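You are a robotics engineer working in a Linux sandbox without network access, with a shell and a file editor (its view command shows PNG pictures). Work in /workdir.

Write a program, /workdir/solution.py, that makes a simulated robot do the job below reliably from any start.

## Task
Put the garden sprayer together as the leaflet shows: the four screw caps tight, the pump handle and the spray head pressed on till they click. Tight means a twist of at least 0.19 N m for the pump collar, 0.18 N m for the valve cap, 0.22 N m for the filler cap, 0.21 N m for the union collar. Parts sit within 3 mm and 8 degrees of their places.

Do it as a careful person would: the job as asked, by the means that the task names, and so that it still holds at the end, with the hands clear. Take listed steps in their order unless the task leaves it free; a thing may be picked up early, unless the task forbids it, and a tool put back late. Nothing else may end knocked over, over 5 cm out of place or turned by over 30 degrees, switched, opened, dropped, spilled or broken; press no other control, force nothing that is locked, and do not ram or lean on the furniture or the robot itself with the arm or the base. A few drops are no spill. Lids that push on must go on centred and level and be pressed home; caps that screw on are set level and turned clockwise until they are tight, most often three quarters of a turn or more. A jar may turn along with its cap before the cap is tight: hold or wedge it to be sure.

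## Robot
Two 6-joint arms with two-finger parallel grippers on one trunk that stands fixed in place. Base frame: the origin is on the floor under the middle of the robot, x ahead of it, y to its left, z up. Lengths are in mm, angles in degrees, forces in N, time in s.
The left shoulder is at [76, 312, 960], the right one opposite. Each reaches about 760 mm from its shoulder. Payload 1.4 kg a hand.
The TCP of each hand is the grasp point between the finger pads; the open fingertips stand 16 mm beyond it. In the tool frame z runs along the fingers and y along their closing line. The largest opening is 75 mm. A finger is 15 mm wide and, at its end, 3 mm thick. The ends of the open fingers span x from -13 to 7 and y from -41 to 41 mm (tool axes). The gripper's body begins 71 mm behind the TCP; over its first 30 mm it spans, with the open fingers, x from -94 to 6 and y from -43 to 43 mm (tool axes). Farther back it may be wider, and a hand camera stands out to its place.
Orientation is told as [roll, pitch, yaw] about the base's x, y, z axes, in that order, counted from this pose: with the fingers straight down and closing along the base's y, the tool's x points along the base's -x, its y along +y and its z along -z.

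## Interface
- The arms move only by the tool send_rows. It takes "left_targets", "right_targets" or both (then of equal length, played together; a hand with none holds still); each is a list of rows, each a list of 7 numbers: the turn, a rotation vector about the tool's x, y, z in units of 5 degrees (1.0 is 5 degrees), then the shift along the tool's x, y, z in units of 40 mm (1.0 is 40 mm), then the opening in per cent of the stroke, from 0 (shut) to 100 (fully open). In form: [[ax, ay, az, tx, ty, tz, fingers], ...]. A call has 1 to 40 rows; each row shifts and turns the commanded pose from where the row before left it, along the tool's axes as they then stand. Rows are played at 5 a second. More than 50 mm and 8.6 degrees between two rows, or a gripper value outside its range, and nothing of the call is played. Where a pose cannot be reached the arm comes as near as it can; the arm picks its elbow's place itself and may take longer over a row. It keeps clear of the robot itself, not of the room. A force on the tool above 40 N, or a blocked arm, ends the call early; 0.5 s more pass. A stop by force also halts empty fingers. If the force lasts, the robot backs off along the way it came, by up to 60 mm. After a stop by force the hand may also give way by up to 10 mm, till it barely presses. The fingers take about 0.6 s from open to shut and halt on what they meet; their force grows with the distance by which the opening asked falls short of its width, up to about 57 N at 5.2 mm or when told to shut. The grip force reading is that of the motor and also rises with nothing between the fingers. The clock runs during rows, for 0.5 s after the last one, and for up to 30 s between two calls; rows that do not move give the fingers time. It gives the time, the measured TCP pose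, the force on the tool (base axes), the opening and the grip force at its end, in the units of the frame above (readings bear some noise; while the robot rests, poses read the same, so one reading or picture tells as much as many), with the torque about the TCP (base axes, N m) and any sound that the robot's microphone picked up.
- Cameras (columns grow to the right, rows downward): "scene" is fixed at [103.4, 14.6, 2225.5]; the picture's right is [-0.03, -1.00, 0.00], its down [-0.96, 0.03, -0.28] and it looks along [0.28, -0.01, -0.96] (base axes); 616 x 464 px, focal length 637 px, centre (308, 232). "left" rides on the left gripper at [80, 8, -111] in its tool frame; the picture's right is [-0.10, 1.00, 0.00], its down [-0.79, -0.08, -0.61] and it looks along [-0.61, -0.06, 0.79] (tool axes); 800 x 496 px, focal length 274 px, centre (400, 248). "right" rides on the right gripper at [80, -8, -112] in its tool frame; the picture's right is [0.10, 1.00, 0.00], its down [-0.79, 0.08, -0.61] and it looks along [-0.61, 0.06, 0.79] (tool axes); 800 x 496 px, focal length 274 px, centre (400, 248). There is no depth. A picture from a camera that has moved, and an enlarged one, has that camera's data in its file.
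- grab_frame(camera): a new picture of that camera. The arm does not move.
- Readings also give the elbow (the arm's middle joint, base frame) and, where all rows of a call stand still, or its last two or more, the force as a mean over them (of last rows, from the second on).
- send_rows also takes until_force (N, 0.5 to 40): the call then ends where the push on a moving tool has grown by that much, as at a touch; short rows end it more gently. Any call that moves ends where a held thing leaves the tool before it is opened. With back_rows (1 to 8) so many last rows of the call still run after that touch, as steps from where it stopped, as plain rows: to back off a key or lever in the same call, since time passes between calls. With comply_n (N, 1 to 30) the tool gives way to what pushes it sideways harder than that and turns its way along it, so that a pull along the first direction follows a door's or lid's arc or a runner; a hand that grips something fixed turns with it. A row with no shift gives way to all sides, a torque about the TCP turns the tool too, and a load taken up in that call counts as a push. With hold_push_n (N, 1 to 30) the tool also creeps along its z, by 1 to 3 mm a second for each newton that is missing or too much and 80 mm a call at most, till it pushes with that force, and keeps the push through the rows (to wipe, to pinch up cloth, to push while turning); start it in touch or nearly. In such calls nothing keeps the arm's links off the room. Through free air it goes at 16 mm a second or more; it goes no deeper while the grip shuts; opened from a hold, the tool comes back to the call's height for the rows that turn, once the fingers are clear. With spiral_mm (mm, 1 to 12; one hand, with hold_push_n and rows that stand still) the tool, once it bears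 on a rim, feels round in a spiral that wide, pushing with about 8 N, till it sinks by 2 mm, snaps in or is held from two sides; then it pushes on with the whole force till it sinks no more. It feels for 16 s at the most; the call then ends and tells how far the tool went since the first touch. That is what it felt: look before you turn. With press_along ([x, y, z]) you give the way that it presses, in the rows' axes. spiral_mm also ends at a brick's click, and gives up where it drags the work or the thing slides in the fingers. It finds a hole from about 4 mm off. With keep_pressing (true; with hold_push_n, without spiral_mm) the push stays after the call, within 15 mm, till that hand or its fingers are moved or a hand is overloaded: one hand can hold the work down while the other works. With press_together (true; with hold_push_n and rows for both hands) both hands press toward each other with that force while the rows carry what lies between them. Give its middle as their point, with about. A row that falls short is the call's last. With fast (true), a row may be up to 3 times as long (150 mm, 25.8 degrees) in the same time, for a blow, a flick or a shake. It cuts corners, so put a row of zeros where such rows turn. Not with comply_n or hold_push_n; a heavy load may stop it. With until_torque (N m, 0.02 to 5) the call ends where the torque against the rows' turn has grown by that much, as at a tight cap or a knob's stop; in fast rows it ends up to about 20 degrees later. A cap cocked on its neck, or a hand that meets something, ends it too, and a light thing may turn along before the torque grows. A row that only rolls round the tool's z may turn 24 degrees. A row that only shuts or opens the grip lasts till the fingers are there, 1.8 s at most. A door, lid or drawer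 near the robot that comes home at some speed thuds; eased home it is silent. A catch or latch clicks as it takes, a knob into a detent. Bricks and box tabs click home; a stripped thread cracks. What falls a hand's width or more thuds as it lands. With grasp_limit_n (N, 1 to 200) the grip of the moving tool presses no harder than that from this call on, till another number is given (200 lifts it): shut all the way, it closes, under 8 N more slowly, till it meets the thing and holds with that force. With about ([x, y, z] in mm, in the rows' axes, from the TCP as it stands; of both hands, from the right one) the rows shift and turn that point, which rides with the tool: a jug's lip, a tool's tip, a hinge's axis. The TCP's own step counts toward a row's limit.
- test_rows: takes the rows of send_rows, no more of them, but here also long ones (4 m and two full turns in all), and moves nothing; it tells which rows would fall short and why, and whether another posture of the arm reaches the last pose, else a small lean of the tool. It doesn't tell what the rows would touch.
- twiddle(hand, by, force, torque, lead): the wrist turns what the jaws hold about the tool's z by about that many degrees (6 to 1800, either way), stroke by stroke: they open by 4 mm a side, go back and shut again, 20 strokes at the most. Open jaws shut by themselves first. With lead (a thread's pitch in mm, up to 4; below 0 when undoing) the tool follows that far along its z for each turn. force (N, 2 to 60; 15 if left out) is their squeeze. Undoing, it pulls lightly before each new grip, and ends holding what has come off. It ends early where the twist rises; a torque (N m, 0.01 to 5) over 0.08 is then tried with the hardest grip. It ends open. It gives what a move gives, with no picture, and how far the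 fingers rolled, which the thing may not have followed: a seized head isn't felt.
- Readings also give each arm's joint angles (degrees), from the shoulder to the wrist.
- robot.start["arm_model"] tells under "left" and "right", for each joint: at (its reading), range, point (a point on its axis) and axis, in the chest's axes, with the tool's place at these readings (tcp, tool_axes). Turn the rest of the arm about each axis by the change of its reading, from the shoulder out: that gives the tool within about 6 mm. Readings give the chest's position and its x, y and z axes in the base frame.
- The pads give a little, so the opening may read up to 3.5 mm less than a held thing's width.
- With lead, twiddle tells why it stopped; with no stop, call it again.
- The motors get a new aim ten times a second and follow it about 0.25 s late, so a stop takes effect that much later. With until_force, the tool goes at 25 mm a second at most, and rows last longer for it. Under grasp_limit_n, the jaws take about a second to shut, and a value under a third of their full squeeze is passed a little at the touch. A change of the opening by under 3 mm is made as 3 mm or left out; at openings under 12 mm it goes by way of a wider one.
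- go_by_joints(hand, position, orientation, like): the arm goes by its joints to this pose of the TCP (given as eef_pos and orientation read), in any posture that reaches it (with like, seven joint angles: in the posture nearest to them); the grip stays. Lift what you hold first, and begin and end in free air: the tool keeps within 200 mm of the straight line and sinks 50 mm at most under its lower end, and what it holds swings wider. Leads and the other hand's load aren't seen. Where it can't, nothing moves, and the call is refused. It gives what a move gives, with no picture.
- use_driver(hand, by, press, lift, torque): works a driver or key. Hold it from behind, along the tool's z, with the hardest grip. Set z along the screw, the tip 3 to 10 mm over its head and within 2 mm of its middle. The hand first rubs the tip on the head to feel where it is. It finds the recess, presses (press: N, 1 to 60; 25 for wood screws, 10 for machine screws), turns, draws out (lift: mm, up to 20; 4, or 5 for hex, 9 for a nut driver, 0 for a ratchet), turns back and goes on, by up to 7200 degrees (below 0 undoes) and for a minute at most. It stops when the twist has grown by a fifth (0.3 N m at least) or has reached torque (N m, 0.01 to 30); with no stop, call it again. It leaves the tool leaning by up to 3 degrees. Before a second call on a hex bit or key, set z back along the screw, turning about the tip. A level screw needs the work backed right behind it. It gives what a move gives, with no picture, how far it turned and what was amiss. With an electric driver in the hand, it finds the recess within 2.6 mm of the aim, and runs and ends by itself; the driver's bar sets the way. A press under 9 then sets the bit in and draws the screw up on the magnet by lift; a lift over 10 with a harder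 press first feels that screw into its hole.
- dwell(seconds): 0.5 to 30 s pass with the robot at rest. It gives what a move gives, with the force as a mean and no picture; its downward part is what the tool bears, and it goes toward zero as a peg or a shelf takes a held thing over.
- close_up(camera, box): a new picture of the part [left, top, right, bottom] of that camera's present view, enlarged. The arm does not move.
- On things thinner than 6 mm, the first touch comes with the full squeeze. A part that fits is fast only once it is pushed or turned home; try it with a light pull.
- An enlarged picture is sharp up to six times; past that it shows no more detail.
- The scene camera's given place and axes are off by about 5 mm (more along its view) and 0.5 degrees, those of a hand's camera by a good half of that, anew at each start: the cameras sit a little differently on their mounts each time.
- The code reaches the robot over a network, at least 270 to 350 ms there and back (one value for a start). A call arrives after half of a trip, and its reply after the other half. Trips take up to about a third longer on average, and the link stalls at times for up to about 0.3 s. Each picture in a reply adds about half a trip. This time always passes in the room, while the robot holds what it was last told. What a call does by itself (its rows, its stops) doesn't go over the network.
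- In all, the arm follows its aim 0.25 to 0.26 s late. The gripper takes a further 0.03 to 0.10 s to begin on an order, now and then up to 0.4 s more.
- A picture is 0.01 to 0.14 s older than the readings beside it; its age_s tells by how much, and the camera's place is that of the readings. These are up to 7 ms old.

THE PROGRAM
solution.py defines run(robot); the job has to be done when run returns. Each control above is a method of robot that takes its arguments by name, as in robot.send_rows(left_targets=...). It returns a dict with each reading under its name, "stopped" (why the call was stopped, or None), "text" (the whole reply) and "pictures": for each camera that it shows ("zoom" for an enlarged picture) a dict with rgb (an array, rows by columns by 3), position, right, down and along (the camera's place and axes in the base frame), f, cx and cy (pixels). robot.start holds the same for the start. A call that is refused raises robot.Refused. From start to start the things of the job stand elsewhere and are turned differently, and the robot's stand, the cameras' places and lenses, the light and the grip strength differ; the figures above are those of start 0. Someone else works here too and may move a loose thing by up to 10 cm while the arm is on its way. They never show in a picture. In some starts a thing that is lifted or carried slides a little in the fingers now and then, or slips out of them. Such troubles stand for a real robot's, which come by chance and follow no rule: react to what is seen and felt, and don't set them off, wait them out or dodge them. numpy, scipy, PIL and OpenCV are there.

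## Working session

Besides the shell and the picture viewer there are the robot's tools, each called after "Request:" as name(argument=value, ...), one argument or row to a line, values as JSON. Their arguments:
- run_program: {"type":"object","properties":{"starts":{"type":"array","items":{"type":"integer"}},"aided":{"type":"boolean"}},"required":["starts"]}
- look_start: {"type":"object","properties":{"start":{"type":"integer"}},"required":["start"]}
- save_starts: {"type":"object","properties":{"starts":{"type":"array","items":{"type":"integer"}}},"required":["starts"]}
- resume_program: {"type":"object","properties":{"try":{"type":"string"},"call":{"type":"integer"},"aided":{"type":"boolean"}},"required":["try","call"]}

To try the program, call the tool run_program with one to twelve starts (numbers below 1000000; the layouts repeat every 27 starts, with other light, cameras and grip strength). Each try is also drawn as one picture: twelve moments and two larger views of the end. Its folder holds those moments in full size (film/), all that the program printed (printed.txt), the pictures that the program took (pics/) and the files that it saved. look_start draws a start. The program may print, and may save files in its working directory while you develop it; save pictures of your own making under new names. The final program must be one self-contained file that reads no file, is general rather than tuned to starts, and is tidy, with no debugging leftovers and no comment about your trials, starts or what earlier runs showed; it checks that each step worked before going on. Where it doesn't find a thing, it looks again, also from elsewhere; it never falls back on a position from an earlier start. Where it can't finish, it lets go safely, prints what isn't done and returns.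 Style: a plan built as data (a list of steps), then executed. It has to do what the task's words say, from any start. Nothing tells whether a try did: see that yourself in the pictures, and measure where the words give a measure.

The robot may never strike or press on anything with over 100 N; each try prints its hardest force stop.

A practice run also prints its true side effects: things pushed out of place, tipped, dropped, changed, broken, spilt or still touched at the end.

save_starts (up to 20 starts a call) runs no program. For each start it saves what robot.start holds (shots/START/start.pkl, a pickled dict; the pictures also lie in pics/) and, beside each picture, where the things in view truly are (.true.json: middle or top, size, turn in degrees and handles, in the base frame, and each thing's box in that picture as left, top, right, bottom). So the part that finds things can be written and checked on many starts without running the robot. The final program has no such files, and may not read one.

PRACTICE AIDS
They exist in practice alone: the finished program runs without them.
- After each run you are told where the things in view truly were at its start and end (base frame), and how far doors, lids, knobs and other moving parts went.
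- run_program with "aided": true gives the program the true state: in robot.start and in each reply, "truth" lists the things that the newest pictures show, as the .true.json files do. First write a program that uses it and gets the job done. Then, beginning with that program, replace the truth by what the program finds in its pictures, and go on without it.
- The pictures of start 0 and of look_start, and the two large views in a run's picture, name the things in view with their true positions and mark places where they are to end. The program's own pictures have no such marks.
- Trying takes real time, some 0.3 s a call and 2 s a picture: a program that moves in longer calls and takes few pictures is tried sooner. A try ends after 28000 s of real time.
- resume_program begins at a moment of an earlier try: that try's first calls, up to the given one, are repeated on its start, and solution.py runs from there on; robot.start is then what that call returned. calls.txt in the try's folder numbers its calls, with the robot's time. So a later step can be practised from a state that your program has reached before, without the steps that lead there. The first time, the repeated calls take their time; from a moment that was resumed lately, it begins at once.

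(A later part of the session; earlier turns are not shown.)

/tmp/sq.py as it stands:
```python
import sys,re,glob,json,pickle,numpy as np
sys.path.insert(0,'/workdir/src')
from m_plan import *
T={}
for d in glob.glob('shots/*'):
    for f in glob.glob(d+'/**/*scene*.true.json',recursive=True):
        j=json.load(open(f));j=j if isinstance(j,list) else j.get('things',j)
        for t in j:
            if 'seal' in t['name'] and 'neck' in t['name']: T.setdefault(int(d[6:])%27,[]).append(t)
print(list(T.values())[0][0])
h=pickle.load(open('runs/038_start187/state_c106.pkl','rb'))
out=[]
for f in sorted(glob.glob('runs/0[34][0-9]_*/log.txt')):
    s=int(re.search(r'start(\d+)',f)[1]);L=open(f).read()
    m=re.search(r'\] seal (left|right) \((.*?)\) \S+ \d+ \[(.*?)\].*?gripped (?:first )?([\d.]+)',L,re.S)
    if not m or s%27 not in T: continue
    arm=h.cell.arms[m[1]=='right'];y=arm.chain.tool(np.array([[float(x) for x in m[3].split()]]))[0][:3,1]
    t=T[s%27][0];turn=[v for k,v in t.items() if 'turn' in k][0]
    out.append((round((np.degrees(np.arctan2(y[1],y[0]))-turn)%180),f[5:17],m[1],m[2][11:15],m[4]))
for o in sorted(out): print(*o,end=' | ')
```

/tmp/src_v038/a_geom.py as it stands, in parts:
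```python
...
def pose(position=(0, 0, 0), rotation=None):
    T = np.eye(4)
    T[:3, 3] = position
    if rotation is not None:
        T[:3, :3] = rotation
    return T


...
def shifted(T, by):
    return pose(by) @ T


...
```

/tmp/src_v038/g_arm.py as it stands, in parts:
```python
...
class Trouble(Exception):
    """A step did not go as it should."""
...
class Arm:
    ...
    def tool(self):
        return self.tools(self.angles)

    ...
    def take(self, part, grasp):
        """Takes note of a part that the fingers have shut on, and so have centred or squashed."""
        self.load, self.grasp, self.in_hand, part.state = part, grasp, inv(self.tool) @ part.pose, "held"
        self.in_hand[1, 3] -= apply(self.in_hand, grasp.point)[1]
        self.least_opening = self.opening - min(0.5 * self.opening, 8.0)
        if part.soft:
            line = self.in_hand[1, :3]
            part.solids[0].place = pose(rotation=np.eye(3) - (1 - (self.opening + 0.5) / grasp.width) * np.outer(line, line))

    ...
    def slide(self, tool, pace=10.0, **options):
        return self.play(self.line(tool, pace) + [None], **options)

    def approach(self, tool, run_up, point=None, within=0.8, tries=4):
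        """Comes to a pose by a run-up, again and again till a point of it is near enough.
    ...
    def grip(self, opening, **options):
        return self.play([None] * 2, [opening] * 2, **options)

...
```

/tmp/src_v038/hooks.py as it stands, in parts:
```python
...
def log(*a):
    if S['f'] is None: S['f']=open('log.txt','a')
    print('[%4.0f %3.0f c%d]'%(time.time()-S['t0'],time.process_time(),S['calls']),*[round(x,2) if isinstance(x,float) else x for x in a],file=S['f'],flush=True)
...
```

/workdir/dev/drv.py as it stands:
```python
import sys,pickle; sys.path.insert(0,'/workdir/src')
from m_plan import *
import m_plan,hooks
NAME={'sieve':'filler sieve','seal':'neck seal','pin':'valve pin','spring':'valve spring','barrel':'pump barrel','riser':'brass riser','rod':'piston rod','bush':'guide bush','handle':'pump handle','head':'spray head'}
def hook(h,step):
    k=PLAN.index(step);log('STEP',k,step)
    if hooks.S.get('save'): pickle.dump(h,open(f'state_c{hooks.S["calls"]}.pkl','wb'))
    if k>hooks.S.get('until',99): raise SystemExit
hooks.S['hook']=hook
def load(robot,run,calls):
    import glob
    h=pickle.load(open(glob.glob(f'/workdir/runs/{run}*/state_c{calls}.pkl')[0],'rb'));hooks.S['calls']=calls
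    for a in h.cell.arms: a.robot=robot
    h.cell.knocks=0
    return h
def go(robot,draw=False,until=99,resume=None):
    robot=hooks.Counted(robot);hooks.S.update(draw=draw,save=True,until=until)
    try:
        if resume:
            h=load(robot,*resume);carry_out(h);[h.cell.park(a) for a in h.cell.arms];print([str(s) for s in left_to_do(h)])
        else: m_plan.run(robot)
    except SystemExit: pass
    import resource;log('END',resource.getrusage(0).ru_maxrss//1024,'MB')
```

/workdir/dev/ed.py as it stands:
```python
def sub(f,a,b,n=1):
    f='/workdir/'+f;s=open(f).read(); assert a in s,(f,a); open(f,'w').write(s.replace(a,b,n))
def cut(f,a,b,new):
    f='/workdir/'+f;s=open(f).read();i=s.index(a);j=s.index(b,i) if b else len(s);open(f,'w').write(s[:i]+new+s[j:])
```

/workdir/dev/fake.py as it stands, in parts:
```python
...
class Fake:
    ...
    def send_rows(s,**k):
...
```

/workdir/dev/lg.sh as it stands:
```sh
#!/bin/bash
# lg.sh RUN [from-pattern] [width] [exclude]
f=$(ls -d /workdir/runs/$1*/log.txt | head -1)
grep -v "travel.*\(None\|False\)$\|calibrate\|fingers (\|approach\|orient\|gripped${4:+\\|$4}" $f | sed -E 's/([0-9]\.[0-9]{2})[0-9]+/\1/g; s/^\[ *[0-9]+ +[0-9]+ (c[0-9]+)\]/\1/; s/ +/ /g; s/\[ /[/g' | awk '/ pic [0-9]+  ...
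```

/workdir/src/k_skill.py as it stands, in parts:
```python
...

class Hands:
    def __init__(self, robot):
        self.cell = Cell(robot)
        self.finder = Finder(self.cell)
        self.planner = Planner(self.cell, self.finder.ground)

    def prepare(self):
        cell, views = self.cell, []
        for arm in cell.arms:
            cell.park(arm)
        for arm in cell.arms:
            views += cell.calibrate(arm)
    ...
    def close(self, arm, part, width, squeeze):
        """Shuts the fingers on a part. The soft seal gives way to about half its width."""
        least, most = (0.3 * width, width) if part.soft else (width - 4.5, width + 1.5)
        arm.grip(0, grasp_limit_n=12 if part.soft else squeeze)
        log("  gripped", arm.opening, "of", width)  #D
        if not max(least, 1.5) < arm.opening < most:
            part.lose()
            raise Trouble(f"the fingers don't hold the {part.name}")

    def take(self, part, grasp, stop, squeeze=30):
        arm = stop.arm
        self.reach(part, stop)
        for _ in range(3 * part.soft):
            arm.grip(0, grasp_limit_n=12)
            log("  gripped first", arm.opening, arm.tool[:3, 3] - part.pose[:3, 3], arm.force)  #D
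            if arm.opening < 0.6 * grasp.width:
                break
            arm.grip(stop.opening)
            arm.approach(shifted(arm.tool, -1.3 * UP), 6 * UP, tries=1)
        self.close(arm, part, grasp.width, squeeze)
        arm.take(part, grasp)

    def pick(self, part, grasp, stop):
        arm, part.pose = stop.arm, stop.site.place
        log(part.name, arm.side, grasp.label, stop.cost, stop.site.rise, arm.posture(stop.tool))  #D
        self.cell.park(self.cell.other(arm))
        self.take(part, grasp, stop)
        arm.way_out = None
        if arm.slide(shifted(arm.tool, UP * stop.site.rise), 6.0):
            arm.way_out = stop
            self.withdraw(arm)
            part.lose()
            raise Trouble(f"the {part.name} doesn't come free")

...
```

```bash
cd /workdir; sed -i "s/if 'turn' in k/if k=='yaw'/" /tmp/sq.py; echo "print();print({k:[t['yaw'] for t in v] for k,v in sorted(T.items())})" >> /tmp/sq.py; python /tmp/sq.py
```

```text
{'name': 'neck seal', 'centre': [365.0, 197.0, 768.0], 'size': [41.0, 41.0, 12.0], 'yaw': -90.0, 'tilt': 0, 'foot_top_z': [762.0, 774.0], 'box': [273, 230, 290, 243]}
15 031_start119 right 42,  20.2 | 15 038_start182 left 50,  19.6 | 16 031_start109 right 42,  20.0 | 23 038_start174 right 42,  20.3 | 24 038_start178 right 50,  20.3 | 25 031_start120 right 42,  20.2 | 34 034_start154 right 42,  20.0 | 36 037_start175 right 50,  20.2 | 38 038_start177 right 42,  20.1 | 41 031_start116 right 42,  20.6 | 42 031_start114 left 42,  20.3 | 49 034_start156 right 42,  19.4 | 56 034_start158 right 42,  26.5 | 61 037_start166 left 50,  20.1 | 65 034_start152 right 42,  20.4 | 67 034_start139 left 50,  20.3 | 75 038_start164 right 42,  20.1 | 83 031_start117 left 50,  19.4 | 100 038_start176 right 42,  20.2 | 101 034_start159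 left 42,  20.1 | 127 038_start187 right 35,  37.4 | 127 040_start187 right 42,  37.4 | 127 043_start187 right 42,  35.1 | 130 034_start135 left 42,  20.2 | 139 034_start153 left 50,  20.4 | 150 031_start115 left 50,  19.4 | 155 038_start169 left 50,  19.7 | 156 031_start111 left 10,  21.8 | 157 038_start188 left 42,  25.9 | 160 034_start145 right 42,  20.2 | 170 034_start140 right 50,  19.6 | 170 038_start184 right 42,  20.2 | 
{0: [79.0, 79.0], 1: [-55.0, -55.0], 2: [-114.0, -114.0], 3: [-90.0, -90.0], 4: [82.0, 82.0], 5: [-20.0, -20.0], 6: [-154.0, -154.0], 7: [-79.0], 8: [-82.0], 9: [177.0], 10: [-97.0], 11: [-94.0], 12: [114.0], 13: [-73.0], 14: [31.0], 15: [-61.0], 16: [125.0], 17: [-153.0], 18: [-82.0], 19: [-90.0], 20: [-52.0], 21: [-86.0], 22: [159.0], 23: [-76.0], 24: [-63.0], 25: [-143.0], 26: [-90.0]}
```

```bash
cd /workdir; cat > solution.py <<'E'
import cv2,numpy as np
def run(robot):
    def rows(r,**k):
        a=robot.send_rows(right_targets=r,**k);print(r[0][-1],len(r),k,'->',a['right_gripper_width'],a['right_finger_force'],a['right_eef_pos'][2],a['stopped'],a['time_s']);return a
    up=np.array([-np.sin(np.radians(42)),0,-np.cos(np.radians(42))])/40
    for lim in (6,12,16,20,30,200,12):
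        rows([[0,0,0,0,0,0,0]]*2,grasp_limit_n=lim)
        rows([[0,0,0,0,0,0,0]]*8)
        robot.send_rows(right_targets=[[0,0,0,0,0,0,70]]*2)
    for w in (48,42,36,30,26,22,18):
        rows([[0,0,0,0,0,0,w]]*3,grasp_limit_n=200)
    for i in range(4): rows([[0,0,0,*(up*5).round(4).tolist(),18]]+[[0]*6+[18]]*2)
E
```

```text
(no output)
```

Request:
resume_program(
  try="043_start187",
  call=123,
)

```text
start 187: the program ran to its end; ended at 351 s after 32 calls; force stops 0; side effects: gs seal is still touched; picture: runs/045_start187/film.png
truly, at the start (base frame, mm): neck seal middle [408.0, -62.0, 768.0], turned -143.0 degrees; pump barrel middle [686.0, 133.0, 808.0], turned 2.0 degrees; piston rod middle [610.0, 62.0, 832.0], turned -90.0 degrees; guide bush middle [543.0, 83.0, 770.0], turned -93.0 degrees; valve pin middle [572.0, 171.0, 786.0], turned 25.0 degrees; valve spring middle [354.0, -12.0, 772.0], turned 93.0 degrees; filler sieve middle [459.0, -275.0, 783.0], turned 54.0 degrees; dip tube middle [610.0, -323.0, 811.0], turned -90.0 degrees; brass riser middle [342.0, -231.0, 793.0], turned 78.0 degrees; pump collar middle [371.0, 158.0, 783.0], turned -80.0 degrees; pump handle middle [517.0, 169.0, 777.0], turned -156.0 degrees; valve cap middle [454.0, 122.0, 775.0], turned 105.0 degrees; filler cap middle [369.0, -166.0, 774.0], turned -46.0 degrees; union collar middle [441.0, -408.0, 778.0], turned -72.0 degrees; spray head middle [534.0, -421.0, 773.0], turned -68.0 degrees; sprayer tank middle [550.0, -133.0, 809.0], turned -90.0 degrees
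truly, at the end (base frame, mm): neck seal middle [407.0, -66.0, 780.0], turned -152.0 degrees; pump barrel middle [686.0, 133.0, 808.0], turned 2.0 degrees; piston rod middle [610.0, 62.0, 832.0], turned -90.0 degrees; guide bush middle [543.0, 83.0, 770.0], turned -93.0 degrees; valve pin middle [572.0, 171.0, 786.0], turned 25.0 degrees; valve spring middle [354.0, -12.0, 772.0], turned 93.0 degrees; filler sieve middle [521.0, -56.0, 840.0], turned 76.0 degrees; dip tube middle [610.0, -323.0, 811.0], turned -90.0 degrees; pump collar middle [371.0, 158.0, 783.0], turned -80.0 degrees; pump handle middle [517.0, 169.0, 777.0], turned -156.0 degrees; valve cap middle [454.0, 122.0, 775.0], turned 105.0 degrees; filler cap middle [369.0, -166.0, 774.0], turned -46.0 degrees; union collar middle [441.0, -408.0, 778.0], turned -73.0 degrees; spray head middle [534.0, -421.0, 773.0], turned -68.0 degrees; sprayer tank middle [550.0, -133.0, 809.0], turned -90.0 degrees; garden sprayer board middle [595.0, -133.0, 773.0], turned -90.0 degrees
0 2 {'grasp_limit_n': 6} -> 40.0 6.5 784.8 None 295.7
0 8 {} -> 40.0 6.6 784.7 None 298.2
0 2 {'grasp_limit_n': 12} -> 39.7 12.3 784.6 None 301.5
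0 8 {} -> 39.7 12.1 784.5 None 303.9
0 2 {'grasp_limit_n': 16} -> 39.7 14.4 784.3 None 307.4
0 8 {} -> 39.7 14.6 784.2 None 309.8
0 2 {'grasp_limit_n': 20} -> 39.7 19.6 784.2 None 313.5
0 8 {} -> 39.7 19.6 784.1 None 315.9
0 2 {'grasp_limit_n': 30} -> 39.7 30.6 784.8 None 319.0
0 8 {} -> 39.7 30.0 784.8 None 321.5
0 2 {'grasp_limit_n': 200} -> 39.4 50.9 784.9 None 324.5
0 8 {} -> 39.4 51.1 784.9 None 326.9
0 2 {'grasp_limit_n': 12} -> 40.0 11.6 784.2 None 330.4
0 8 {} -> 40.0 11.6 784.2 None 332.8
48 3 {'grasp_limit_n': 200} -> 39.4 30.0 784.1 None 335.8
42 3 {'grasp_limit_n': 200} -> 39.4 50.4 784.1 None 337.3
36 3 {'grasp_limit_n': 200} -> 39.4 50.1 784.0 None 338.8
30 3 {'grasp_limit_n': 200} -> 39.4 50.6 784.0 None 340.2
26 3 {'grasp_limit_n': 200} -> 39.4 50.1 784.0 None 341.6
22 3 {'grasp_limit_n': 200} -> 39.4 50.9 783.9 None 343.0
18 3 {'grasp_limit_n': 200} -> 39.4 50.4 783.9 None 344.5
18 3 {} -> 39.4 51.0 786.6 None 345.9
18 3 {} -> 17.7 32.9 793.0 None 347.8
18 3 {} -> 17.7 31.7 798.0 None 349.3
18 3 {} -> 17.7 32.0 802.2 None 350.7
```

```bash
cd /workdir/dev; python - <<'E'
from ed import sub
sub('src/k_skill.py','''        for _ in range(3 * part.soft):
            arm.grip(0, grasp_limit_n=12)
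            log("  gripped first", arm.opening, arm.tool[:3, 3] - part.pose[:3, 3], arm.force)  #D
            if arm.opening < 0.6 * grasp.width:
                break
            arm.grip(stop.opening)
            arm.approach(shifted(arm.tool, -1.3 * UP), 6 * UP, tries=1)
        self.close(arm, part, grasp.width, squeeze)
''','''        grasp.cost += 0.1  # If the part has to be taken again, another grasp gets its chance.
        self.close(arm, part, grasp.width, squeeze)
''')
sub('src/k_skill.py','''        """Shuts the fingers on a part. The soft seal gives way to about half its width."""
''','''        """Shuts the fingers on a part. The soft seal gives way to half its width, at once or as it is lifted."""
''')
sub('src/k_skill.py','''            raise Trouble(f"the fingers don't hold the {part.name}")
''','''            raise Trouble(f"the fingers don't hold the {part.name}")
        if part.soft and arm.opening > 0.55 * width:
            arm.grip(0.44 * width, grasp_limit_n=200)
''')
sub('src/g_arm.py','''        self.least_opening = self.opening - min(0.5 * self.opening, 8.0)
''','''        opening = min(self.opening, 0.5 * grasp.width) if part.soft else self.opening
        self.least_opening = opening - min(0.5 * opening, 8.0)
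''')
sub('src/g_arm.py','(1 - (self.opening + 0.5) / grasp.width)','(1 - (opening + 0.5) / grasp.width)')
E
cd ..; cat > solution.py <<'E'
import sys; sys.path.insert(0,'/workdir/dev')
from drv import go
def run(robot):
    go(robot,draw=True,resume=('038_start187',106),until=2)
E
```

```text
(no output)
```

Request:
resume_program(
  try="038_start187",
  call=106,
)

```text
start 187: the program ran to its end; ended at 451 s after 99 calls; force stops 0; side effects: none; picture: runs/046_start187/film.png
truly, at the start (base frame, mm): neck seal middle [408.0, -62.0, 768.0], turned -143.0 degrees; pump barrel middle [686.0, 133.0, 808.0], turned 2.0 degrees; piston rod middle [610.0, 62.0, 832.0], turned -90.0 degrees; guide bush middle [543.0, 83.0, 770.0], turned -93.0 degrees; valve pin middle [572.0, 171.0, 786.0], turned 25.0 degrees; valve spring middle [354.0, -12.0, 772.0], turned 93.0 degrees; filler sieve middle [459.0, -275.0, 783.0], turned 54.0 degrees; dip tube middle [610.0, -323.0, 811.0], turned -90.0 degrees; brass riser middle [342.0, -231.0, 793.0], turned 78.0 degrees; pump collar middle [371.0, 158.0, 783.0], turned -80.0 degrees; pump handle middle [517.0, 169.0, 777.0], turned -156.0 degrees; valve cap middle [454.0, 122.0, 775.0], turned 105.0 degrees; filler cap middle [369.0, -166.0, 774.0], turned -46.0 degrees; union collar middle [441.0, -408.0, 778.0], turned -72.0 degrees; spray head middle [534.0, -421.0, 773.0], turned -68.0 degrees; sprayer tank middle [550.0, -133.0, 809.0], turned -90.0 degrees
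truly, at the end (base frame, mm): neck seal middle [551.0, -133.0, 858.0], turned 143.0 degrees; pump barrel middle [686.0, 133.0, 808.0], turned 2.0 degrees; piston rod middle [610.0, 62.0, 832.0], turned -90.0 degrees; guide bush middle [543.0, 83.0, 770.0], turned -93.0 degrees; valve pin middle [593.0, -57.0, 864.0], turned 26.0 degrees; filler sieve middle [521.0, -56.0, 840.0], turned 76.0 degrees; dip tube middle [610.0, -323.0, 811.0], turned -90.0 degrees; brass riser middle [342.0, -231.0, 793.0], turned 78.0 degrees; pump collar middle [371.0, 158.0, 783.0], turned -80.0 degrees; pump handle middle [517.0, 169.0, 777.0], turned -156.0 degrees; valve cap middle [454.0, 122.0, 775.0], turned 105.0 degrees; filler cap middle [369.0, -166.0, 774.0], turned -46.0 degrees; sprayer tank middle [550.0, -133.0, 809.0], turned -90.0 degrees; garden sprayer board middle [595.0, -133.0, 773.0], turned -90.0 degrees; leaflet middle [752.0, -133.0, 895.0], turned -90.0 degrees
fit the seal: the seal doesn't come free
```

```bash
cd /workdir; dev/lg.sh 046_start187 . 170 | head -24;  grep gripped runs/046*/log.txt
```

```text
c106 STEP 1 fit the seal
c106 seal right (1.0, 20.3, 42, 15.5, 8, 5.5) 0.82 28 [25.75 29.59 108.3 10.17 32.04 -38.6 ]
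c110 look seal (0.95, 148) [-0.89 -1.04 0.42] 0.55 nudge (0.87, 0.46) #2
c113 look seal (0.98, 123) [0.07 -0.28 -0.16] 0.45 nudge (1.71, 0.58) #3
c114 at grasp [-0.23 0.79 0.76 0.14 -0.01 -0.29]
c117 TEXT stopped in row 4 (right hand): the held thing left the tool; the commanded pose is now the measured one
c120 TROUBLE fit the seal : the seal doesn't come free
c122 STEP 1 fit the seal #5
c124 inspect seal [-144. 69. 772.61]
c130 finding seal [-140.29 67.44 782.35] 0.96 [-1.01 -0.08 0.32 72.83] True #7
c130 sweep [-222. -18. 750.] 0.61
c133 sweep [-39. 39. 837.2] 0.52 #8
c136 sweep [-198. -27. 762.] 0.16 #9
c139 finding seal [-140.72 66.48 768.2 ] 179.81 [41.01 0.43 0.72 70.27] True #10
c139 seal right (1.0, 20.3, 35, 15.5, 8, 5.0) 0.64 28 [29.64 28.14 108.37 10.18 17.51 -22.21]
c143 look seal (0.97, 121) [0.55 -0.05 -0.07] 0.3 nudge (1.54, 0.40) #12
c145 look seal (0.91, 131) [-0.21 -0.05 0.2 ] 0.27 nudge (2.00, 0.34) #13
c145 at grasp [0.13 0. -0.32 -0.21 -0.2 -0.07]
c155 sight (0.75, 237) None off [-2.64 -1.52 865.45] guide None lean [-2.72 -2.27] F [-2.9 -0.2 0. ] hand [12.69 0.53 19.77] #16
c161 sight (0.75, 232) None off [-0.3 -0.64 858.71] guide None lean [-0.09 0.19] F [-0.6 -0.1 1.3] hand [12.71 0.45 19.64] #17
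c164 sight (0.71, 168) None off [0.02 -0.23 852.1 ] guide None lean [0.28 -0.05] F [-0.5 -0.9 3.8] hand [13.06 0.61 19.39] #18
c165 sink 851.7 [0.54 0.05 1.03] [1.4 0.9 1.4]
c169 measure seal (0.94, 190) [-0.53 -0.32 852.21] 0.57 39.76 #19
c169 STEP 2 fit the pin
[  16   3 c115]   gripped 33.6 of 40.6
[  62  10 c146]   gripped 33.6 of 40.6
[ 119  17 c177]   gripped 4.9 of 6
```

```bash
cd /workdir/dev; python - <<'E'
from ed import sub
sub('src/k_skill.py','''        if part.soft and arm.opening > 0.55 * width:
            arm.grip(0.44 * width, grasp_limit_n=200)
''','')
sub('src/k_skill.py','''        arm.way_out = None
        if arm.slide(shifted(arm.tool, UP * stop.site.rise), 6.0):
''','''        arm.way_out, lifted = None, shifted(arm.tool, UP * stop.site.rise)
        if part.soft and arm.opening > 0.55 * grasp.width:
            # Fingers that are held to a force would not follow as it gives way.
            arm.grip(0.42 * grasp.width, grasp_limit_n=200)
            arm.slide(shifted(arm.tool, 10 * UP), 3.0)
            log("  squashed", arm.opening)  #D
            arm.grip(0, grasp_limit_n=self.SOFT_SQUEEZE)
            log("  squashed", arm.opening)  #D
        if arm.slide(lifted, 6.0):
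''')
sub('src/k_skill.py','grasp_limit_n=12 if part.soft else squeeze','grasp_limit_n=self.SOFT_SQUEEZE if part.soft else squeeze')
sub('src/k_skill.py','''class Hands:
''','''class Hands:
    SOFT_SQUEEZE = 12

''')
E
cd ..; sed -i 's/until=2/until=1/' solution.py
```

```text
(no output)
```

Request:
resume_program(
  try="038_start187",
  call=106,
)

```text
start 187: the program ran to its end; ended at 320 s after 34 calls; force stops 0; side effects: none; picture: runs/047_start187/film.png
truly, at the start (base frame, mm): neck seal middle [408.0, -62.0, 768.0], turned -143.0 degrees; pump barrel middle [686.0, 133.0, 808.0], turned 2.0 degrees; piston rod middle [610.0, 62.0, 832.0], turned -90.0 degrees; guide bush middle [543.0, 83.0, 770.0], turned -93.0 degrees; valve pin middle [572.0, 171.0, 786.0], turned 25.0 degrees; valve spring middle [354.0, -12.0, 772.0], turned 93.0 degrees; filler sieve middle [459.0, -275.0, 783.0], turned 54.0 degrees; dip tube middle [610.0, -323.0, 811.0], turned -90.0 degrees; brass riser middle [342.0, -231.0, 793.0], turned 78.0 degrees; pump collar middle [371.0, 158.0, 783.0], turned -80.0 degrees; pump handle middle [517.0, 169.0, 777.0], turned -156.0 degrees; valve cap middle [454.0, 122.0, 775.0], turned 105.0 degrees; filler cap middle [369.0, -166.0, 774.0], turned -46.0 degrees; union collar middle [441.0, -408.0, 778.0], turned -72.0 degrees; spray head middle [534.0, -421.0, 773.0], turned -68.0 degrees; sprayer tank middle [550.0, -133.0, 809.0], turned -90.0 degrees
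truly, at the end (base frame, mm): neck seal middle [550.0, -132.0, 858.0], turned 163.0 degrees; pump barrel middle [686.0, 133.0, 808.0], turned 2.0 degrees; piston rod middle [610.0, 62.0, 832.0], turned -90.0 degrees; guide bush middle [543.0, 83.0, 770.0], turned -93.0 degrees; valve pin middle [572.0, 171.0, 786.0], turned 25.0 degrees; filler sieve middle [521.0, -56.0, 840.0], turned 76.0 degrees; dip tube middle [610.0, -323.0, 811.0], turned -90.0 degrees; brass riser middle [342.0, -231.0, 793.0], turned 78.0 degrees; pump collar middle [371.0, 158.0, 783.0], turned -80.0 degrees; pump handle middle [517.0, 169.0, 777.0], turned -156.0 degrees; valve cap middle [454.0, 122.0, 775.0], turned 105.0 degrees; filler cap middle [369.0, -166.0, 774.0], turned -46.0 degrees; union collar middle [441.0, -408.0, 778.0], turned -73.0 degrees; spray head middle [534.0, -421.0, 773.0], turned -68.0 degrees; sprayer tank middle [551.0, -133.0, 809.0], turned -90.0 degrees; garden sprayer board middle [595.0, -133.0, 773.0], turned -90.0 degrees
```

```bash
cd /workdir; dev/lg.sh 047_start187 . 170 "sweep\|finding\|inspect\|look" | head -24;  grep gripped runs/047*/log.txt
```

```text
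c106 STEP 1 fit the seal
c106 seal right (1.0, 20.3, 42, 15.5, 8, 5.5) 0.82 28 [25.75 29.59 108.3 10.17 32.04 -38.6 ]
c112 at grasp [0.46 -0.45 -0.27 0.17 0.03 -0.08] #3
c115 squashed 19.1
c116 squashed 19.1
c123 sight (0.82, 226) None off [2.58 1.54 865.98] guide None lean [-1.8 -2.05] F [-3.2 -0.5 -0.3] hand [11.83 0.26 21.76] #6
c126 sight (0.69, 233) None off [-0.97 -1.42 857.08] guide None lean [0.82 0.34] F [-0.1 0.3 -0.4] hand [12.06 -0.26 21.2 ] #7
c132 sight (0.73, 226) None off [-0.5 0.29 858.33] guide None lean [-0.25 -0.1 ] F [-1. -1.1 1.3] hand [11.9 -0.22 21.38] #8
c135 sight (0.71, 155) None off [-0.4 0.18 852.14] guide None lean [0.14 -0.17] F [-2. -1.3 3.5] hand [12.39 -0.25 21.05] #9
c136 sink 851.7 [0.39 -0.09 0.04] [-0.5 -0.6 3. ]
c140 measure seal (0.94, 182) [-0.13 0.63 852.08] 0.5 -104.98 #10
c140 STEP 2 fit the pin
c140 END 152 MB
[  13   3 c113]   gripped 34.8 of 40.6
```

```bash
cd /workdir; cp dev/solution_drv.py solution.py; rm -rf runs/038*/pics runs/039*/pics runs/04[0-7]*/pics; cat solution.py
```

```text
import sys; sys.path.insert(0,'/workdir/dev')
from drv import go
def run(robot): go(robot,draw=True)
```

Request:
run_program(
  starts=[190,192,193,194,195,197,198,199,200,206],
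)

```text
start 190: the program ran to its end; ended at 2282 s after 967 calls; force stops 0; side effects: none; picture: runs/048_start190/film.png
truly, at the start (base frame, mm): neck seal middle [385.0, 146.0, 768.0], turned -55.0 degrees; pump barrel middle [391.0, 236.0, 808.0], turned -132.0 degrees; piston rod middle [560.0, 112.0, 832.0], turned -90.0 degrees; guide bush middle [302.0, 177.0, 770.0], turned -165.0 degrees; valve pin middle [396.0, 27.0, 786.0], turned 38.0 degrees; valve spring middle [505.0, 235.0, 772.0], turned 137.0 degrees; filler sieve middle [505.0, -301.0, 783.0], turned -11.0 degrees; dip tube middle [560.0, -273.0, 811.0], turned -90.0 degrees; brass riser middle [642.0, -378.0, 793.0], turned -169.0 degrees; pump collar middle [475.0, 182.0, 783.0], turned -90.0 degrees; pump handle middle [628.0, 178.0, 777.0], turned -149.0 degrees; valve cap middle [301.0, 27.0, 775.0], turned -166.0 degrees; filler cap middle [291.0, -227.0, 774.0], turned 26.0 degrees; union collar middle [287.0, -156.0, 778.0], turned -159.0 degrees; spray head middle [404.0, -268.0, 773.0], turned 92.0 degrees; sprayer tank middle [500.0, -83.0, 809.0], turned -90.0 degrees
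truly, at the end (base frame, mm): piston rod middle [500.0, -81.0, 854.0], turned -114.0 degrees; guide bush middle [500.0, -81.0, 873.0], turned 175.0 degrees; valve pin middle [541.0, -6.0, 864.0], turned 52.0 degrees; brass riser middle [501.0, -158.0, 889.0], turned -157.0 degrees; pump collar middle [500.0, -82.0, 865.0], turned -114.0 degrees; pump handle middle [500.0, -81.0, 923.0], turned -173.0 degrees; valve cap middle [542.0, -6.0, 857.0], turned -158.0 degrees; filler cap middle [470.0, -6.0, 854.0], turned -7.0 degrees; union collar middle [500.0, -158.0, 860.0], turned 149.0 degrees; spray head middle [500.0, -183.0, 923.0], turned -91.0 degrees; red tea towel middle [621.0, 524.0, 782.0], its own corners [[574.0, 654.0, 751.0], [603.0, 495.0, 751.0], [669.0, 471.0, 757.0], [638.0, 590.0, 815.0]], 14% lying open; green plug middle [488.0, -654.0, 756.0], turned -90.0 degrees; green tube middle [382.0, -684.0, 754.0]; sprayer tank middle [500.0, -82.0, 809.0], turned -90.0 degrees; green plug middle [488.0, -714.0, 756.0], turned -90.0 degrees; garden sprayer board middle [545.0, -83.0, 773.0], turned -90.0 degrees
The sprayer is put together.

start 192: the program ran to its end; ended at 2417 s after 1031 calls; force stops 0; side effects: none; picture: runs/048_start192/film.png
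truly, at the start (base frame, mm): neck seal middle [365.0, 197.0, 768.0], turned -90.0 degrees; pump barrel middle [300.0, 188.0, 808.0], turned 47.0 degrees; piston rod middle [510.0, 212.0, 832.0], turned -90.0 degrees; guide bush middle [450.0, 161.0, 770.0], turned -146.0 degrees; valve pin middle [362.0, 300.0, 786.0], turned -44.0 degrees; valve spring middle [281.0, 285.0, 772.0], turned 100.0 degrees; filler sieve middle [259.0, -26.0, 783.0], turned -126.0 degrees; dip tube middle [510.0, -173.0, 811.0], turned -90.0 degrees; brass riser middle [392.0, -125.0, 793.0], turned 52.0 degrees; pump collar middle [440.0, 314.0, 783.0], turned -94.0 degrees; pump handle middle [334.0, 70.0, 777.0], turned 39.0 degrees; valve cap middle [247.0, 62.0, 775.0], turned -150.0 degrees; filler cap middle [266.0, -234.0, 774.0], turned -43.0 degrees; union collar middle [502.0, -285.0, 778.0], turned 83.0 degrees; spray head middle [372.0, -279.0, 773.0], turned 106.0 degrees; sprayer tank middle [450.0, 17.0, 809.0], turned -90.0 degrees
truly, at the end (base frame, mm): piston rod middle [450.0, 17.0, 854.0], turned -121.0 degrees; guide bush middle [449.0, 17.0, 873.0], turned -125.0 degrees; valve pin middle [493.0, 92.0, 864.0], turned -76.0 degrees; brass riser middle [451.0, -60.0, 889.0], turned 58.0 degrees; pump collar middle [451.0, 17.0, 865.0], turned -134.0 degrees; pump handle middle [450.0, 17.0, 923.0], turned 62.0 degrees; valve cap middle [493.0, 92.0, 857.0], turned -128.0 degrees; filler cap middle [421.0, 93.0, 854.0], turned -91.0 degrees; union collar middle [450.0, -59.0, 860.0], turned 85.0 degrees; spray head middle [450.0, -85.0, 923.0], turned -90.0 degrees; green plug middle [438.0, -554.0, 756.0], turned -90.0 degrees; green tube middle [331.0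, -584.0, 754.0]; green plug middle [438.0, -614.0, 756.0], turned -90.0 degrees; red tea towel middle [571.0, 624.0, 782.0], its own corners [[524.0, 754.0, 751.0], [553.0, 595.0, 751.0], [619.0, 571.0, 757.0], [588.0, 690.0, 815.0]], 14% lying open; red plug middle [438.0, -680.0, 756.0], turned -90.0 degrees; red tube middle [332.0, -710.0, 754.0]
fit the handle: the handle isn't where it was
The sprayer is put together.

start 193: the program ran to its end; ended at 2279 s after 980 calls; force stops 0; side effects: none; picture: runs/048_start193/film.png
truly, at the start (base frame, mm): neck seal middle [434.0, 192.0, 766.0], turned 82.0 degrees; pump barrel middle [544.0, 30.0, 808.0], turned 101.0 degrees; piston rod middle [610.0, 62.0, 832.0], turned -90.0 degrees; guide bush middle [367.0, -79.0, 770.0], turned -63.0 degrees; valve pin middle [367.0, -29.0, 786.0], turned -15.0 degrees; valve spring middle [392.0, 13.0, 772.0], turned 10.0 degrees; filler sieve middle [374.0, -238.0, 783.0], turned -114.0 degrees; dip tube middle [610.0, -323.0, 811.0], turned -90.0 degrees; brass riser middle [555.0, -284.0, 793.0], turned -98.0 degrees; pump collar middle [525.0, 132.0, 783.0], turned -90.0 degrees; pump handle middle [359.0, 72.0, 777.0], turned -54.0 degrees; valve cap middle [350.0, 136.0, 775.0], turned 92.0 degrees; filler cap middle [348.0, -296.0, 774.0], turned 91.0 degrees; union collar middle [436.0, -294.0, 778.0], turned 75.0 degrees; spray head middle [465.0, -451.0, 770.0], turned 111.0 degrees; sprayer tank middle [550.0, -133.0, 809.0], turned -90.0 degrees
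truly, at the end (base frame, mm): piston rod middle [552.0, -132.0, 854.0], turned -101.0 degrees; guide bush middle [552.0, -132.0, 873.0], turned -89.0 degrees; valve pin middle [593.0, -57.0, 864.0], turned -32.0 degrees; brass riser middle [550.0, -209.0, 889.0], turned -89.0 degrees; pump collar middle [551.0, -133.0, 865.0], turned -92.0 degrees; pump handle middle [552.0, -132.0, 923.0], turned -72.0 degrees; valve cap middle [593.0, -57.0, 857.0], turned 13.0 degrees; filler cap middle [521.0, -57.0, 854.0], turned 111.0 degrees; union collar middle [551.0, -209.0, 860.0], turned 70.0 degrees; spray head middle [550.0, -234.0, 923.0], turned -90.0 degrees; sprayer tank middle [551.0, -133.0, 809.0], turned -90.0 degrees; red tea towel middle [671.0, 474.0, 782.0], its own corners [[624.0, 604.0, 751.0], [654.0, 445.0, 751.0], [719.0, 421.0, 757.0], [688.0, 540.0, 815.0]], 14% lying open; garden sprayer board middle [595.0, -133.0, 773.0], turned -90.0 degrees; green tube middle [431.0, -734.0, 754.0]; green plug middle [537.0, -704.0, 756.0], turned -90.0 degrees
The sprayer is put together.

start 194: the program ran to its end; ended at 2273 s after 1023 calls; force stops 0; side effects: none; picture: runs/048_start194/film.png
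truly, at the start (base frame, mm): neck seal middle [350.0, 226.0, 768.0], turned -20.0 degrees; pump barrel middle [618.0, 334.0, 769.0], turned 170.0 degrees; piston rod middle [610.0, 162.0, 832.0], turned -90.0 degrees; guide bush middle [688.0, 229.0, 770.0], turned 161.0 degrees; valve pin middle [376.0, 6.0, 786.0], turned 15.0 degrees; valve spring middle [397.0, 185.0, 772.0], turned 108.0 degrees; filler sieve middle [353.0, -112.0, 783.0], turned -104.0 degrees; dip tube middle [610.0, -223.0, 811.0], turned -90.0 degrees; brass riser middle [591.0, -406.0, 758.0], turned -174.0 degrees; pump collar middle [502.0, 136.0, 783.0], turned 14.0 degrees; pump handle middle [442.0, 263.0, 777.0], turned -130.0 degrees; valve cap middle [449.0, 35.0, 775.0], turned 176.0 degrees; filler cap middle [556.0, -247.0, 774.0], turned 32.0 degrees; union collar middle [409.0, -124.0, 778.0], turned -150.0 degrees; spray head middle [416.0, -290.0, 773.0], turned 141.0 degrees; green tube middle [431.0, -634.0, 754.0]
truly, at the end (base frame, mm): piston rod middle [552.0, -32.0, 854.0], turned -108.0 degrees; guide bush middle [552.0, -32.0, 873.0], turned 136.0 degrees; valve pin middle [592.0, 43.0, 864.0], turned 25.0 degrees; brass riser middle [552.0, -109.0, 889.0], turned -50.0 degrees; pump collar middle [551.0, -33.0, 865.0], turned -2.0 degrees; pump handle middle [552.0, -32.0, 923.0], turned -165.0 degrees; valve cap middle [593.0, 43.0, 857.0], turned 165.0 degrees; filler cap middle [521.0, 43.0, 854.0], turned 71.0 degrees; union collar middle [551.0, -109.0, 860.0], turned -173.0 degrees; spray head middle [551.0, -135.0, 923.0], turned -91.0 degrees; green tube middle [431.0, -634.0, 754.0]; green plug middle [538.0, -604.0, 756.0], turned -90.0 degrees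; green plug middle [538.0, -664.0, 756.0], turned -90.0 degrees; red tea towel middle [671.0, 574.0, 782.0], its own corners [[624.0, 704.0, 751.0], [653.0, 545.0, 751.0], [719.0, 521.0, 757.0], [688.0, 640.0, 815.0]], 14% lying open; sprayer tank middle [551.0, -33.0, 809.0], turned -90.0 degrees; red tube middle [432.0, -760.0, 754.0]
The sprayer is put together.

start 195: the program ran to its end; ended at 2417 s after 1067 calls; force stops 0; side effects: none; picture: runs/048_start195/film.png
truly, at the start (base frame, mm): neck seal middle [374.0, 269.0, 768.0], turned -154.0 degrees; pump barrel middle [384.0, 197.0, 808.0], turned -100.0 degrees; piston rod middle [560.0, 212.0, 832.0], turned -90.0 degrees; guide bush middle [485.0, 197.0, 770.0], turned -90.0 degrees; valve pin middle [308.0, 272.0, 786.0], turned -36.0 degrees; valve spring middle [298.0, 181.0, 772.0], turned -73.0 degrees; filler sieve middle [377.0, -180.0, 783.0], turned -167.0 degrees; dip tube middle [560.0, -173.0, 811.0], turned -90.0 degrees; brass riser middle [586.0, -264.0, 793.0], turned 104.0 degrees; pump collar middle [478.0, 318.0, 783.0], turned 167.0 degrees; pump handle middle [654.0, 303.0, 777.0], turned -175.0 degrees; valve cap middle [295.0, 92.0, 775.0], turned 23.0 degrees; filler cap middle [295.0, -1.0, 774.0], turned -78.0 degrees; union collar middle [345.0, -242.0, 778.0], turned 170.0 degrees; spray head middle [466.0, -287.0, 773.0], turned 14.0 degrees; sprayer tank middle [500.0, 17.0, 809.0], turned -90.0 degrees
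truly, at the end (base frame, mm): piston rod middle [501.0, 16.0, 854.0], turned -113.0 degrees; guide bush middle [501.0, 16.0, 873.0], turned -119.0 degrees; valve pin middle [543.0, 93.0, 864.0], turned -11.0 degrees; brass riser middle [501.0, -58.0, 889.0], turned 116.0 degrees; pump collar middle [501.0, 17.0, 865.0], turned 135.0 degrees; pump handle middle [501.0, 16.0, 923.0], turned 165.0 degrees; valve cap middle [543.0, 93.0, 857.0], turned 44.0 degrees; filler cap middle [471.0, 93.0, 854.0], turned -50.0 degrees; union collar middle [501.0, -59.0, 860.0], turned 170.0 degrees; spray head middle [501.0, -84.0, 923.0], turned -90.0 degrees; green tube middle [381.0, -584.0, 754.0]; green plug middle [487.0, -554.0, 756.0], turned -90.0 degrees; green plug middle [487.0, -614.0, 756.0], turned -90.0 degrees; red plug middle [487.0, -680.0, 756.0], turned -90.0 degrees; red tube middle [381.0, -710.0, 754.0]; red tea towel middle [621.0, 624.0, 782.0], its own corners [[574.0, 754.0, 751.0], [604.0, 595.0, 751.0], [669.0, 571.0, 757.0], [638.0, 690.0, 815.0]], 14% lying open
fit the spring: the spring has slipped out of the fingers
The sprayer is put together.

start 197: the program ran to its end; ended at 2358 s after 1035 calls; force stops 0; side effects: none; picture: runs/048_start197/film.png
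truly, at the start (base frame, mm): neck seal middle [392.0, 89.0, 768.0], turned -82.0 degrees; pump barrel middle [592.0, 181.0, 808.0], turned -158.0 degrees; piston rod middle [560.0, 62.0, 832.0], turned -90.0 degrees; guide bush middle [498.0, 13.0, 770.0], turned 127.0 degrees; valve pin middle [459.0, 72.0, 786.0], turned -175.0 degrees; valve spring middle [315.0, -43.0, 772.0], turned -70.0 degrees; filler sieve middle [307.0, -120.0, 783.0], turned -27.0 degrees; dip tube middle [560.0, -323.0, 811.0], turned -90.0 degrees; brass riser middle [592.0, -409.0, 793.0], turned 171.0 degrees; pump collar middle [473.0, 166.0, 783.0], turned 157.0 degrees; pump handle middle [326.0, 154.0, 777.0], turned 92.0 degrees; valve cap middle [299.0, 83.0, 775.0], turned 100.0 degrees; filler cap middle [504.0, -388.0, 774.0], turned 90.0 degrees; union collar middle [458.0, -286.0, 778.0], turned -93.0 degrees; spray head middle [373.0, -377.0, 773.0], turned -142.0 degrees; sprayer tank middle [500.0, -133.0, 809.0], turned -90.0 degrees
truly, at the end (base frame, mm): piston rod middle [500.0, -134.0, 854.0], turned -110.0 degrees; guide bush middle [500.0, -134.0, 873.0], turned 133.0 degrees; valve pin middle [543.0, -57.0, 864.0], turned -162.0 degrees; brass riser middle [500.0, -209.0, 889.0], turned 168.0 degrees; pump collar middle [500.0, -133.0, 865.0], turned 127.0 degrees; pump handle middle [500.0, -134.0, 923.0], turned 81.0 degrees; valve cap middle [543.0, -57.0, 857.0], turned 55.0 degrees; filler cap middle [471.0, -57.0, 854.0], turned 111.0 degrees; union collar middle [500.0, -209.0, 860.0], turned -101.0 degrees; spray head middle [500.0, -235.0, 924.0], turned -90.0 degrees; sprayer tank middle [500.0, -133.0, 809.0], turned -90.0 degrees; red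 tea towel middle [621.0, 474.0, 782.0], its own corners [[574.0, 604.0, 751.0], [604.0, 445.0, 751.0], [669.0, 421.0, 757.0], [638.0, 540.0, 815.0]], 14% lying open; garden sprayer board middle [545.0, -133.0, 773.0], turned -90.0 degrees; green plug middle [487.0, -704.0, 756.0], turned -90.0 degrees; green tube middle [381.0, -734.0, 754.0]; leaflet middle [702.0, -133.0, 895.0], turned -90.0 degrees
The sprayer is put together.

start 198: the program ran to its end; ended at 2304 s after 1005 calls; force stops 0; side effects: none; picture: runs/048_start198/film.png
truly, at the start (base frame, mm): neck seal middle [627.0, 180.0, 768.0], turned 177.0 degrees; pump barrel middle [313.0, 177.0, 808.0], turned -165.0 degrees; piston rod middle [560.0, 62.0, 832.0], turned -90.0 degrees; guide bush middle [450.0, 13.0, 770.0], turned -34.0 degrees; valve pin middle [321.0, -72.0, 786.0], turned -87.0 degrees; valve spring middle [496.0, 11.0, 772.0], turned -16.0 degrees; filler sieve middle [350.0, -169.0, 783.0], turned -22.0 degrees; dip tube middle [560.0, -323.0, 811.0], turned -90.0 degrees; brass riser middle [493.0, -416.0, 793.0], turned 1.0 degrees; pump collar middle [475.0, 132.0, 783.0], turned -90.0 degrees; pump handle middle [390.0, 132.0, 777.0], turned -90.0 degrees; valve cap middle [384.0, 21.0, 775.0], turned 105.0 degrees; filler cap middle [483.0, -283.0, 774.0], turned 23.0 degrees; union collar middle [346.0, -284.0, 778.0], turned 39.0 degrees; spray head middle [335.0, -391.0, 773.0], turned -39.0 degrees; sprayer tank middle [500.0, -133.0, 809.0], turned -90.0 degrees
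truly, at the end (base frame, mm): piston rod middle [502.0, -135.0, 854.0], turned -108.0 degrees; guide bush middle [501.0, -135.0, 873.0], turned -38.0 degrees; valve pin middle [543.0, -58.0, 864.0], turned -95.0 degrees; brass riser middle [501.0, -210.0, 889.0], turned 21.0 degrees; pump collar middle [501.0, -134.0, 865.0], turned -101.0 degrees; pump handle middle [502.0, -135.0, 923.0], turned -90.0 degrees; valve cap middle [543.0, -58.0, 857.0], turned 86.0 degrees; filler cap middle [471.0, -58.0, 854.0], turned -20.0 degrees; union collar middle [501.0, -210.0, 860.0], turned 36.0 degrees; spray head middle [500.0, -235.0, 923.0], turned -91.0 degrees; sprayer tank middle [501.0, -134.0, 809.0], turned -90.0 degrees; red tea towel middle [621.0, 474.0, 782.0], its own corners [[574.0, 604.0, 751.0], [604.0, 445.0, 751.0], [669.0, 421.0, 757.0], [638.0, 540.0, 815.0]], 14% lying open; garden sprayer board middle [545.0, -133.0, 773.0], turned -90.0 degrees; green plug middle [487.0, -704.0, 756.0], turned -90.0 degrees; green tube middle [381.0, -734.0, 754.0]; leaflet middle [702.0, -133.0, 895.0], turned -90.0 degrees
fit the bush: the bush isn't where it was
fit the bush: the bush has slipped out of the fingers
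The sprayer is put together.

start 199: the program ran to its end; ended at 2213 s after 975 calls; force stops 0; side effects: none; picture: runs/048_start199/film.png
truly, at the start (base frame, mm): neck seal middle [279.0, 81.0, 766.0], turned -97.0 degrees; pump barrel middle [622.0, 331.0, 808.0], turned -157.0 degrees; piston rod middle [560.0, 212.0, 832.0], turned -90.0 degrees; guide bush middle [403.0, 162.0, 770.0], turned -100.0 degrees; valve pin middle [485.0, 150.0, 786.0], turned -140.0 degrees; valve spring middle [278.0, 249.0, 760.0], turned 68.0 degrees; filler sieve middle [469.0, -203.0, 783.0], turned -118.0 degrees; dip tube middle [560.0, -173.0, 811.0], turned -90.0 degrees; brass riser middle [444.0, -284.0, 793.0], turned 73.0 degrees; pump collar middle [383.0, 350.0, 780.0], turned -167.0 degrees; pump handle middle [360.0, 270.0, 777.0], turned -7.0 degrees; valve cap middle [345.0, 192.0, 775.0], turned -90.0 degrees; filler cap middle [357.0, -267.0, 774.0], turned 89.0 degrees; union collar middle [453.0, -123.0, 778.0], turned 131.0 degrees; spray head middle [530.0, -312.0, 769.0], turned 167.0 degrees; green tube middle [381.0, -584.0, 754.0]
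truly, at the end (base frame, mm): piston rod middle [502.0, 17.0, 854.0], turned -108.0 degrees; guide bush middle [502.0, 17.0, 873.0], turned -128.0 degrees; valve pin middle [543.0, 92.0, 864.0], turned -141.0 degrees; brass riser middle [501.0, -59.0, 889.0], turned 101.0 degrees; pump collar middle [501.0, 17.0, 865.0], turned 153.0 degrees; pump handle middle [502.0, 17.0, 923.0], turned -26.0 degrees; valve cap middle [543.0, 93.0, 857.0], turned -106.0 degrees; filler cap middle [471.0, 93.0, 854.0], turned 109.0 degrees; union collar middle [501.0, -59.0, 860.0], turned 118.0 degrees; spray head middle [500.0, -85.0, 923.0], turned -91.0 degrees; green tube middle [381.0, -584.0, 754.0]; green plug middle [487.0, -554.0, 756.0], turned -90.0 degrees; green plug middle [487.0, -614.0, 756.0], turned -90.0 degrees; red plug middle [487.0, -680.0, 756.0], turned -90.0 degrees; red tube middle [381.0, -710.0, 754.0]; red tea towel middle [621.0, 624.0, 782.0], its own corners [[574.0, 754.0, 751.0], [604.0, 595.0, 751.0], [669.0, 571.0, 757.0], [638.0, 690.0, 815.0]], 14% lying open
fit the head: the head isn't where it was
The sprayer is put together.

start 200: the program ran to its end; ended at 2354 s after 1009 calls; force stops 0; side effects: none; picture: runs/048_start200/film.png
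truly, at the start (base frame, mm): neck seal middle [443.0, -27.0, 768.0], turned -94.0 degrees; pump barrel middle [543.0, 223.0, 808.0], turned 67.0 degrees; piston rod middle [610.0, 112.0, 832.0], turned -90.0 degrees; guide bush middle [457.0, 160.0, 770.0], turned -106.0 degrees; valve pin middle [483.0, 70.0, 786.0], turned -115.0 degrees; valve spring middle [451.0, 15.0, 772.0], turned -4.0 degrees; filler sieve middle [347.0, -290.0, 783.0], turned 155.0 degrees; dip tube middle [610.0, -273.0, 811.0], turned -90.0 degrees; brass riser middle [674.0, -384.0, 793.0], turned 67.0 degrees; pump collar middle [376.0, 182.0, 783.0], turned -92.0 degrees; pump handle middle [337.0, 86.0, 777.0], turned -156.0 degrees; valve cap middle [347.0, 2.0, 775.0], turned -178.0 degrees; filler cap middle [439.0, -123.0, 774.0], turned 158.0 degrees; union collar middle [342.0, -139.0, 778.0], turned 72.0 degrees; spray head middle [525.0, -379.0, 773.0], turned 47.0 degrees; green tube middle [431.0, -684.0, 754.0]
truly, at the end (base frame, mm): piston rod middle [550.0, -83.0, 854.0], turned -112.0 degrees; guide bush middle [550.0, -83.0, 873.0], turned -109.0 degrees; valve pin middle [593.0, -7.0, 864.0], turned -123.0 degrees; brass riser middle [550.0, -159.0, 889.0], turned 94.0 degrees; pump collar middle [550.0, -83.0, 865.0], turned -98.0 degrees; pump handle middle [550.0, -83.0, 923.0], turned -172.0 degrees; valve cap middle [593.0, -7.0, 857.0], turned 179.0 degrees; filler cap middle [521.0, -7.0, 854.0], turned 148.0 degrees; union collar middle [550.0, -159.0, 860.0], turned 52.0 degrees; spray head middle [550.0, -185.0, 923.0], turned -90.0 degrees; green tube middle [431.0, -684.0, 754.0]; green plug middle [537.0, -654.0, 756.0], turned -90.0 degrees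; sprayer tank middle [550.0, -83.0, 809.0], turned -90.0 degrees; red tea towel middle [671.0, 524.0, 782.0], its own corners [[624.0, 654.0, 751.0], [654.0, 495.0, 751.0], [719.0, 471.0, 757.0], [688.0, 590.0, 815.0]], 14% lying open; green plug middle [537.0, -714.0, 756.0], turned -90.0 degrees; garden sprayer board middle [595.0, -83.0, 773.0], turned -90.0 degrees
The sprayer is put together.

start 206: the program ran to its end; ended at 2311 s after 1023 calls; force stops 0; side effects: none; picture: runs/048_start206/film.png
truly, at the start (base frame, mm): neck seal middle [446.0, 72.0, 768.0], turned -153.0 degrees; pump barrel middle [587.0, 290.0, 770.0], turned 2.0 degrees; piston rod middle [560.0, 112.0, 832.0], turned -90.0 degrees; guide bush middle [331.0, 211.0, 770.0], turned -141.0 degrees; valve pin middle [393.0, 5.0, 786.0], turned 111.0 degrees; valve spring middle [278.0, -95.0, 760.0], turned -40.0 degrees; filler sieve middle [322.0, -88.0, 783.0], turned 67.0 degrees; dip tube middle [560.0, -273.0, 811.0], turned -90.0 degrees; brass riser middle [608.0, -388.0, 793.0], turned 176.0 degrees; pump collar middle [417.0, 250.0, 780.0], turned 33.0 degrees; pump handle middle [311.0, 147.0, 777.0], turned 82.0 degrees; valve cap middle [291.0, -16.0, 775.0], turned -17.0 degrees; filler cap middle [434.0, -311.0, 774.0], turned 101.0 degrees; union collar middle [301.0, -186.0, 778.0], turned -77.0 degrees; spray head middle [326.0, -336.0, 773.0], turned -46.0 degrees; sprayer tank middle [500.0, -83.0, 809.0], turned -90.0 degrees
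truly, at the end (base frame, mm): piston rod middle [502.0, -83.0, 854.0], turned -111.0 degrees; guide bush middle [502.0, -83.0, 873.0], turned -130.0 degrees; valve pin middle [543.0, -7.0, 864.0], turned 96.0 degrees; brass riser middle [500.0, -159.0, 889.0], turned -171.0 degrees; pump collar middle [501.0, -83.0, 865.0], turned -17.0 degrees; pump handle middle [502.0, -83.0, 923.0], turned 54.0 degrees; valve cap middle [543.0, -7.0, 857.0], turned -49.0 degrees; filler cap middle [471.0, -7.0, 854.0], turned 130.0 degrees; union collar middle [501.0, -159.0, 860.0], turned -131.0 degrees; spray head middle [500.0, -184.0, 923.0], turned -91.0 degrees; red tea towel middle [621.0, 524.0, 782.0], its own corners [[574.0, 654.0, 751.0], [603.0, 495.0, 751.0], [669.0, 471.0, 757.0], [638.0, 590.0, 815.0]], 14% lying open; sprayer tank middle [501.0, -83.0, 809.0], turned -90.0 degrees; green plug middle [488.0, -654.0, 756.0], turned -90.0 degrees; green tube middle [382.0, -684.0, 754.0]; garden sprayer board middle [545.0, -83.0, 773.0], turned -90.0 degrees; green plug middle [488.0, -714.0, 756.0], turned -90.0 degrees
fit the valve cap: the valve cap isn't where it was
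The sprayer is put together.
```

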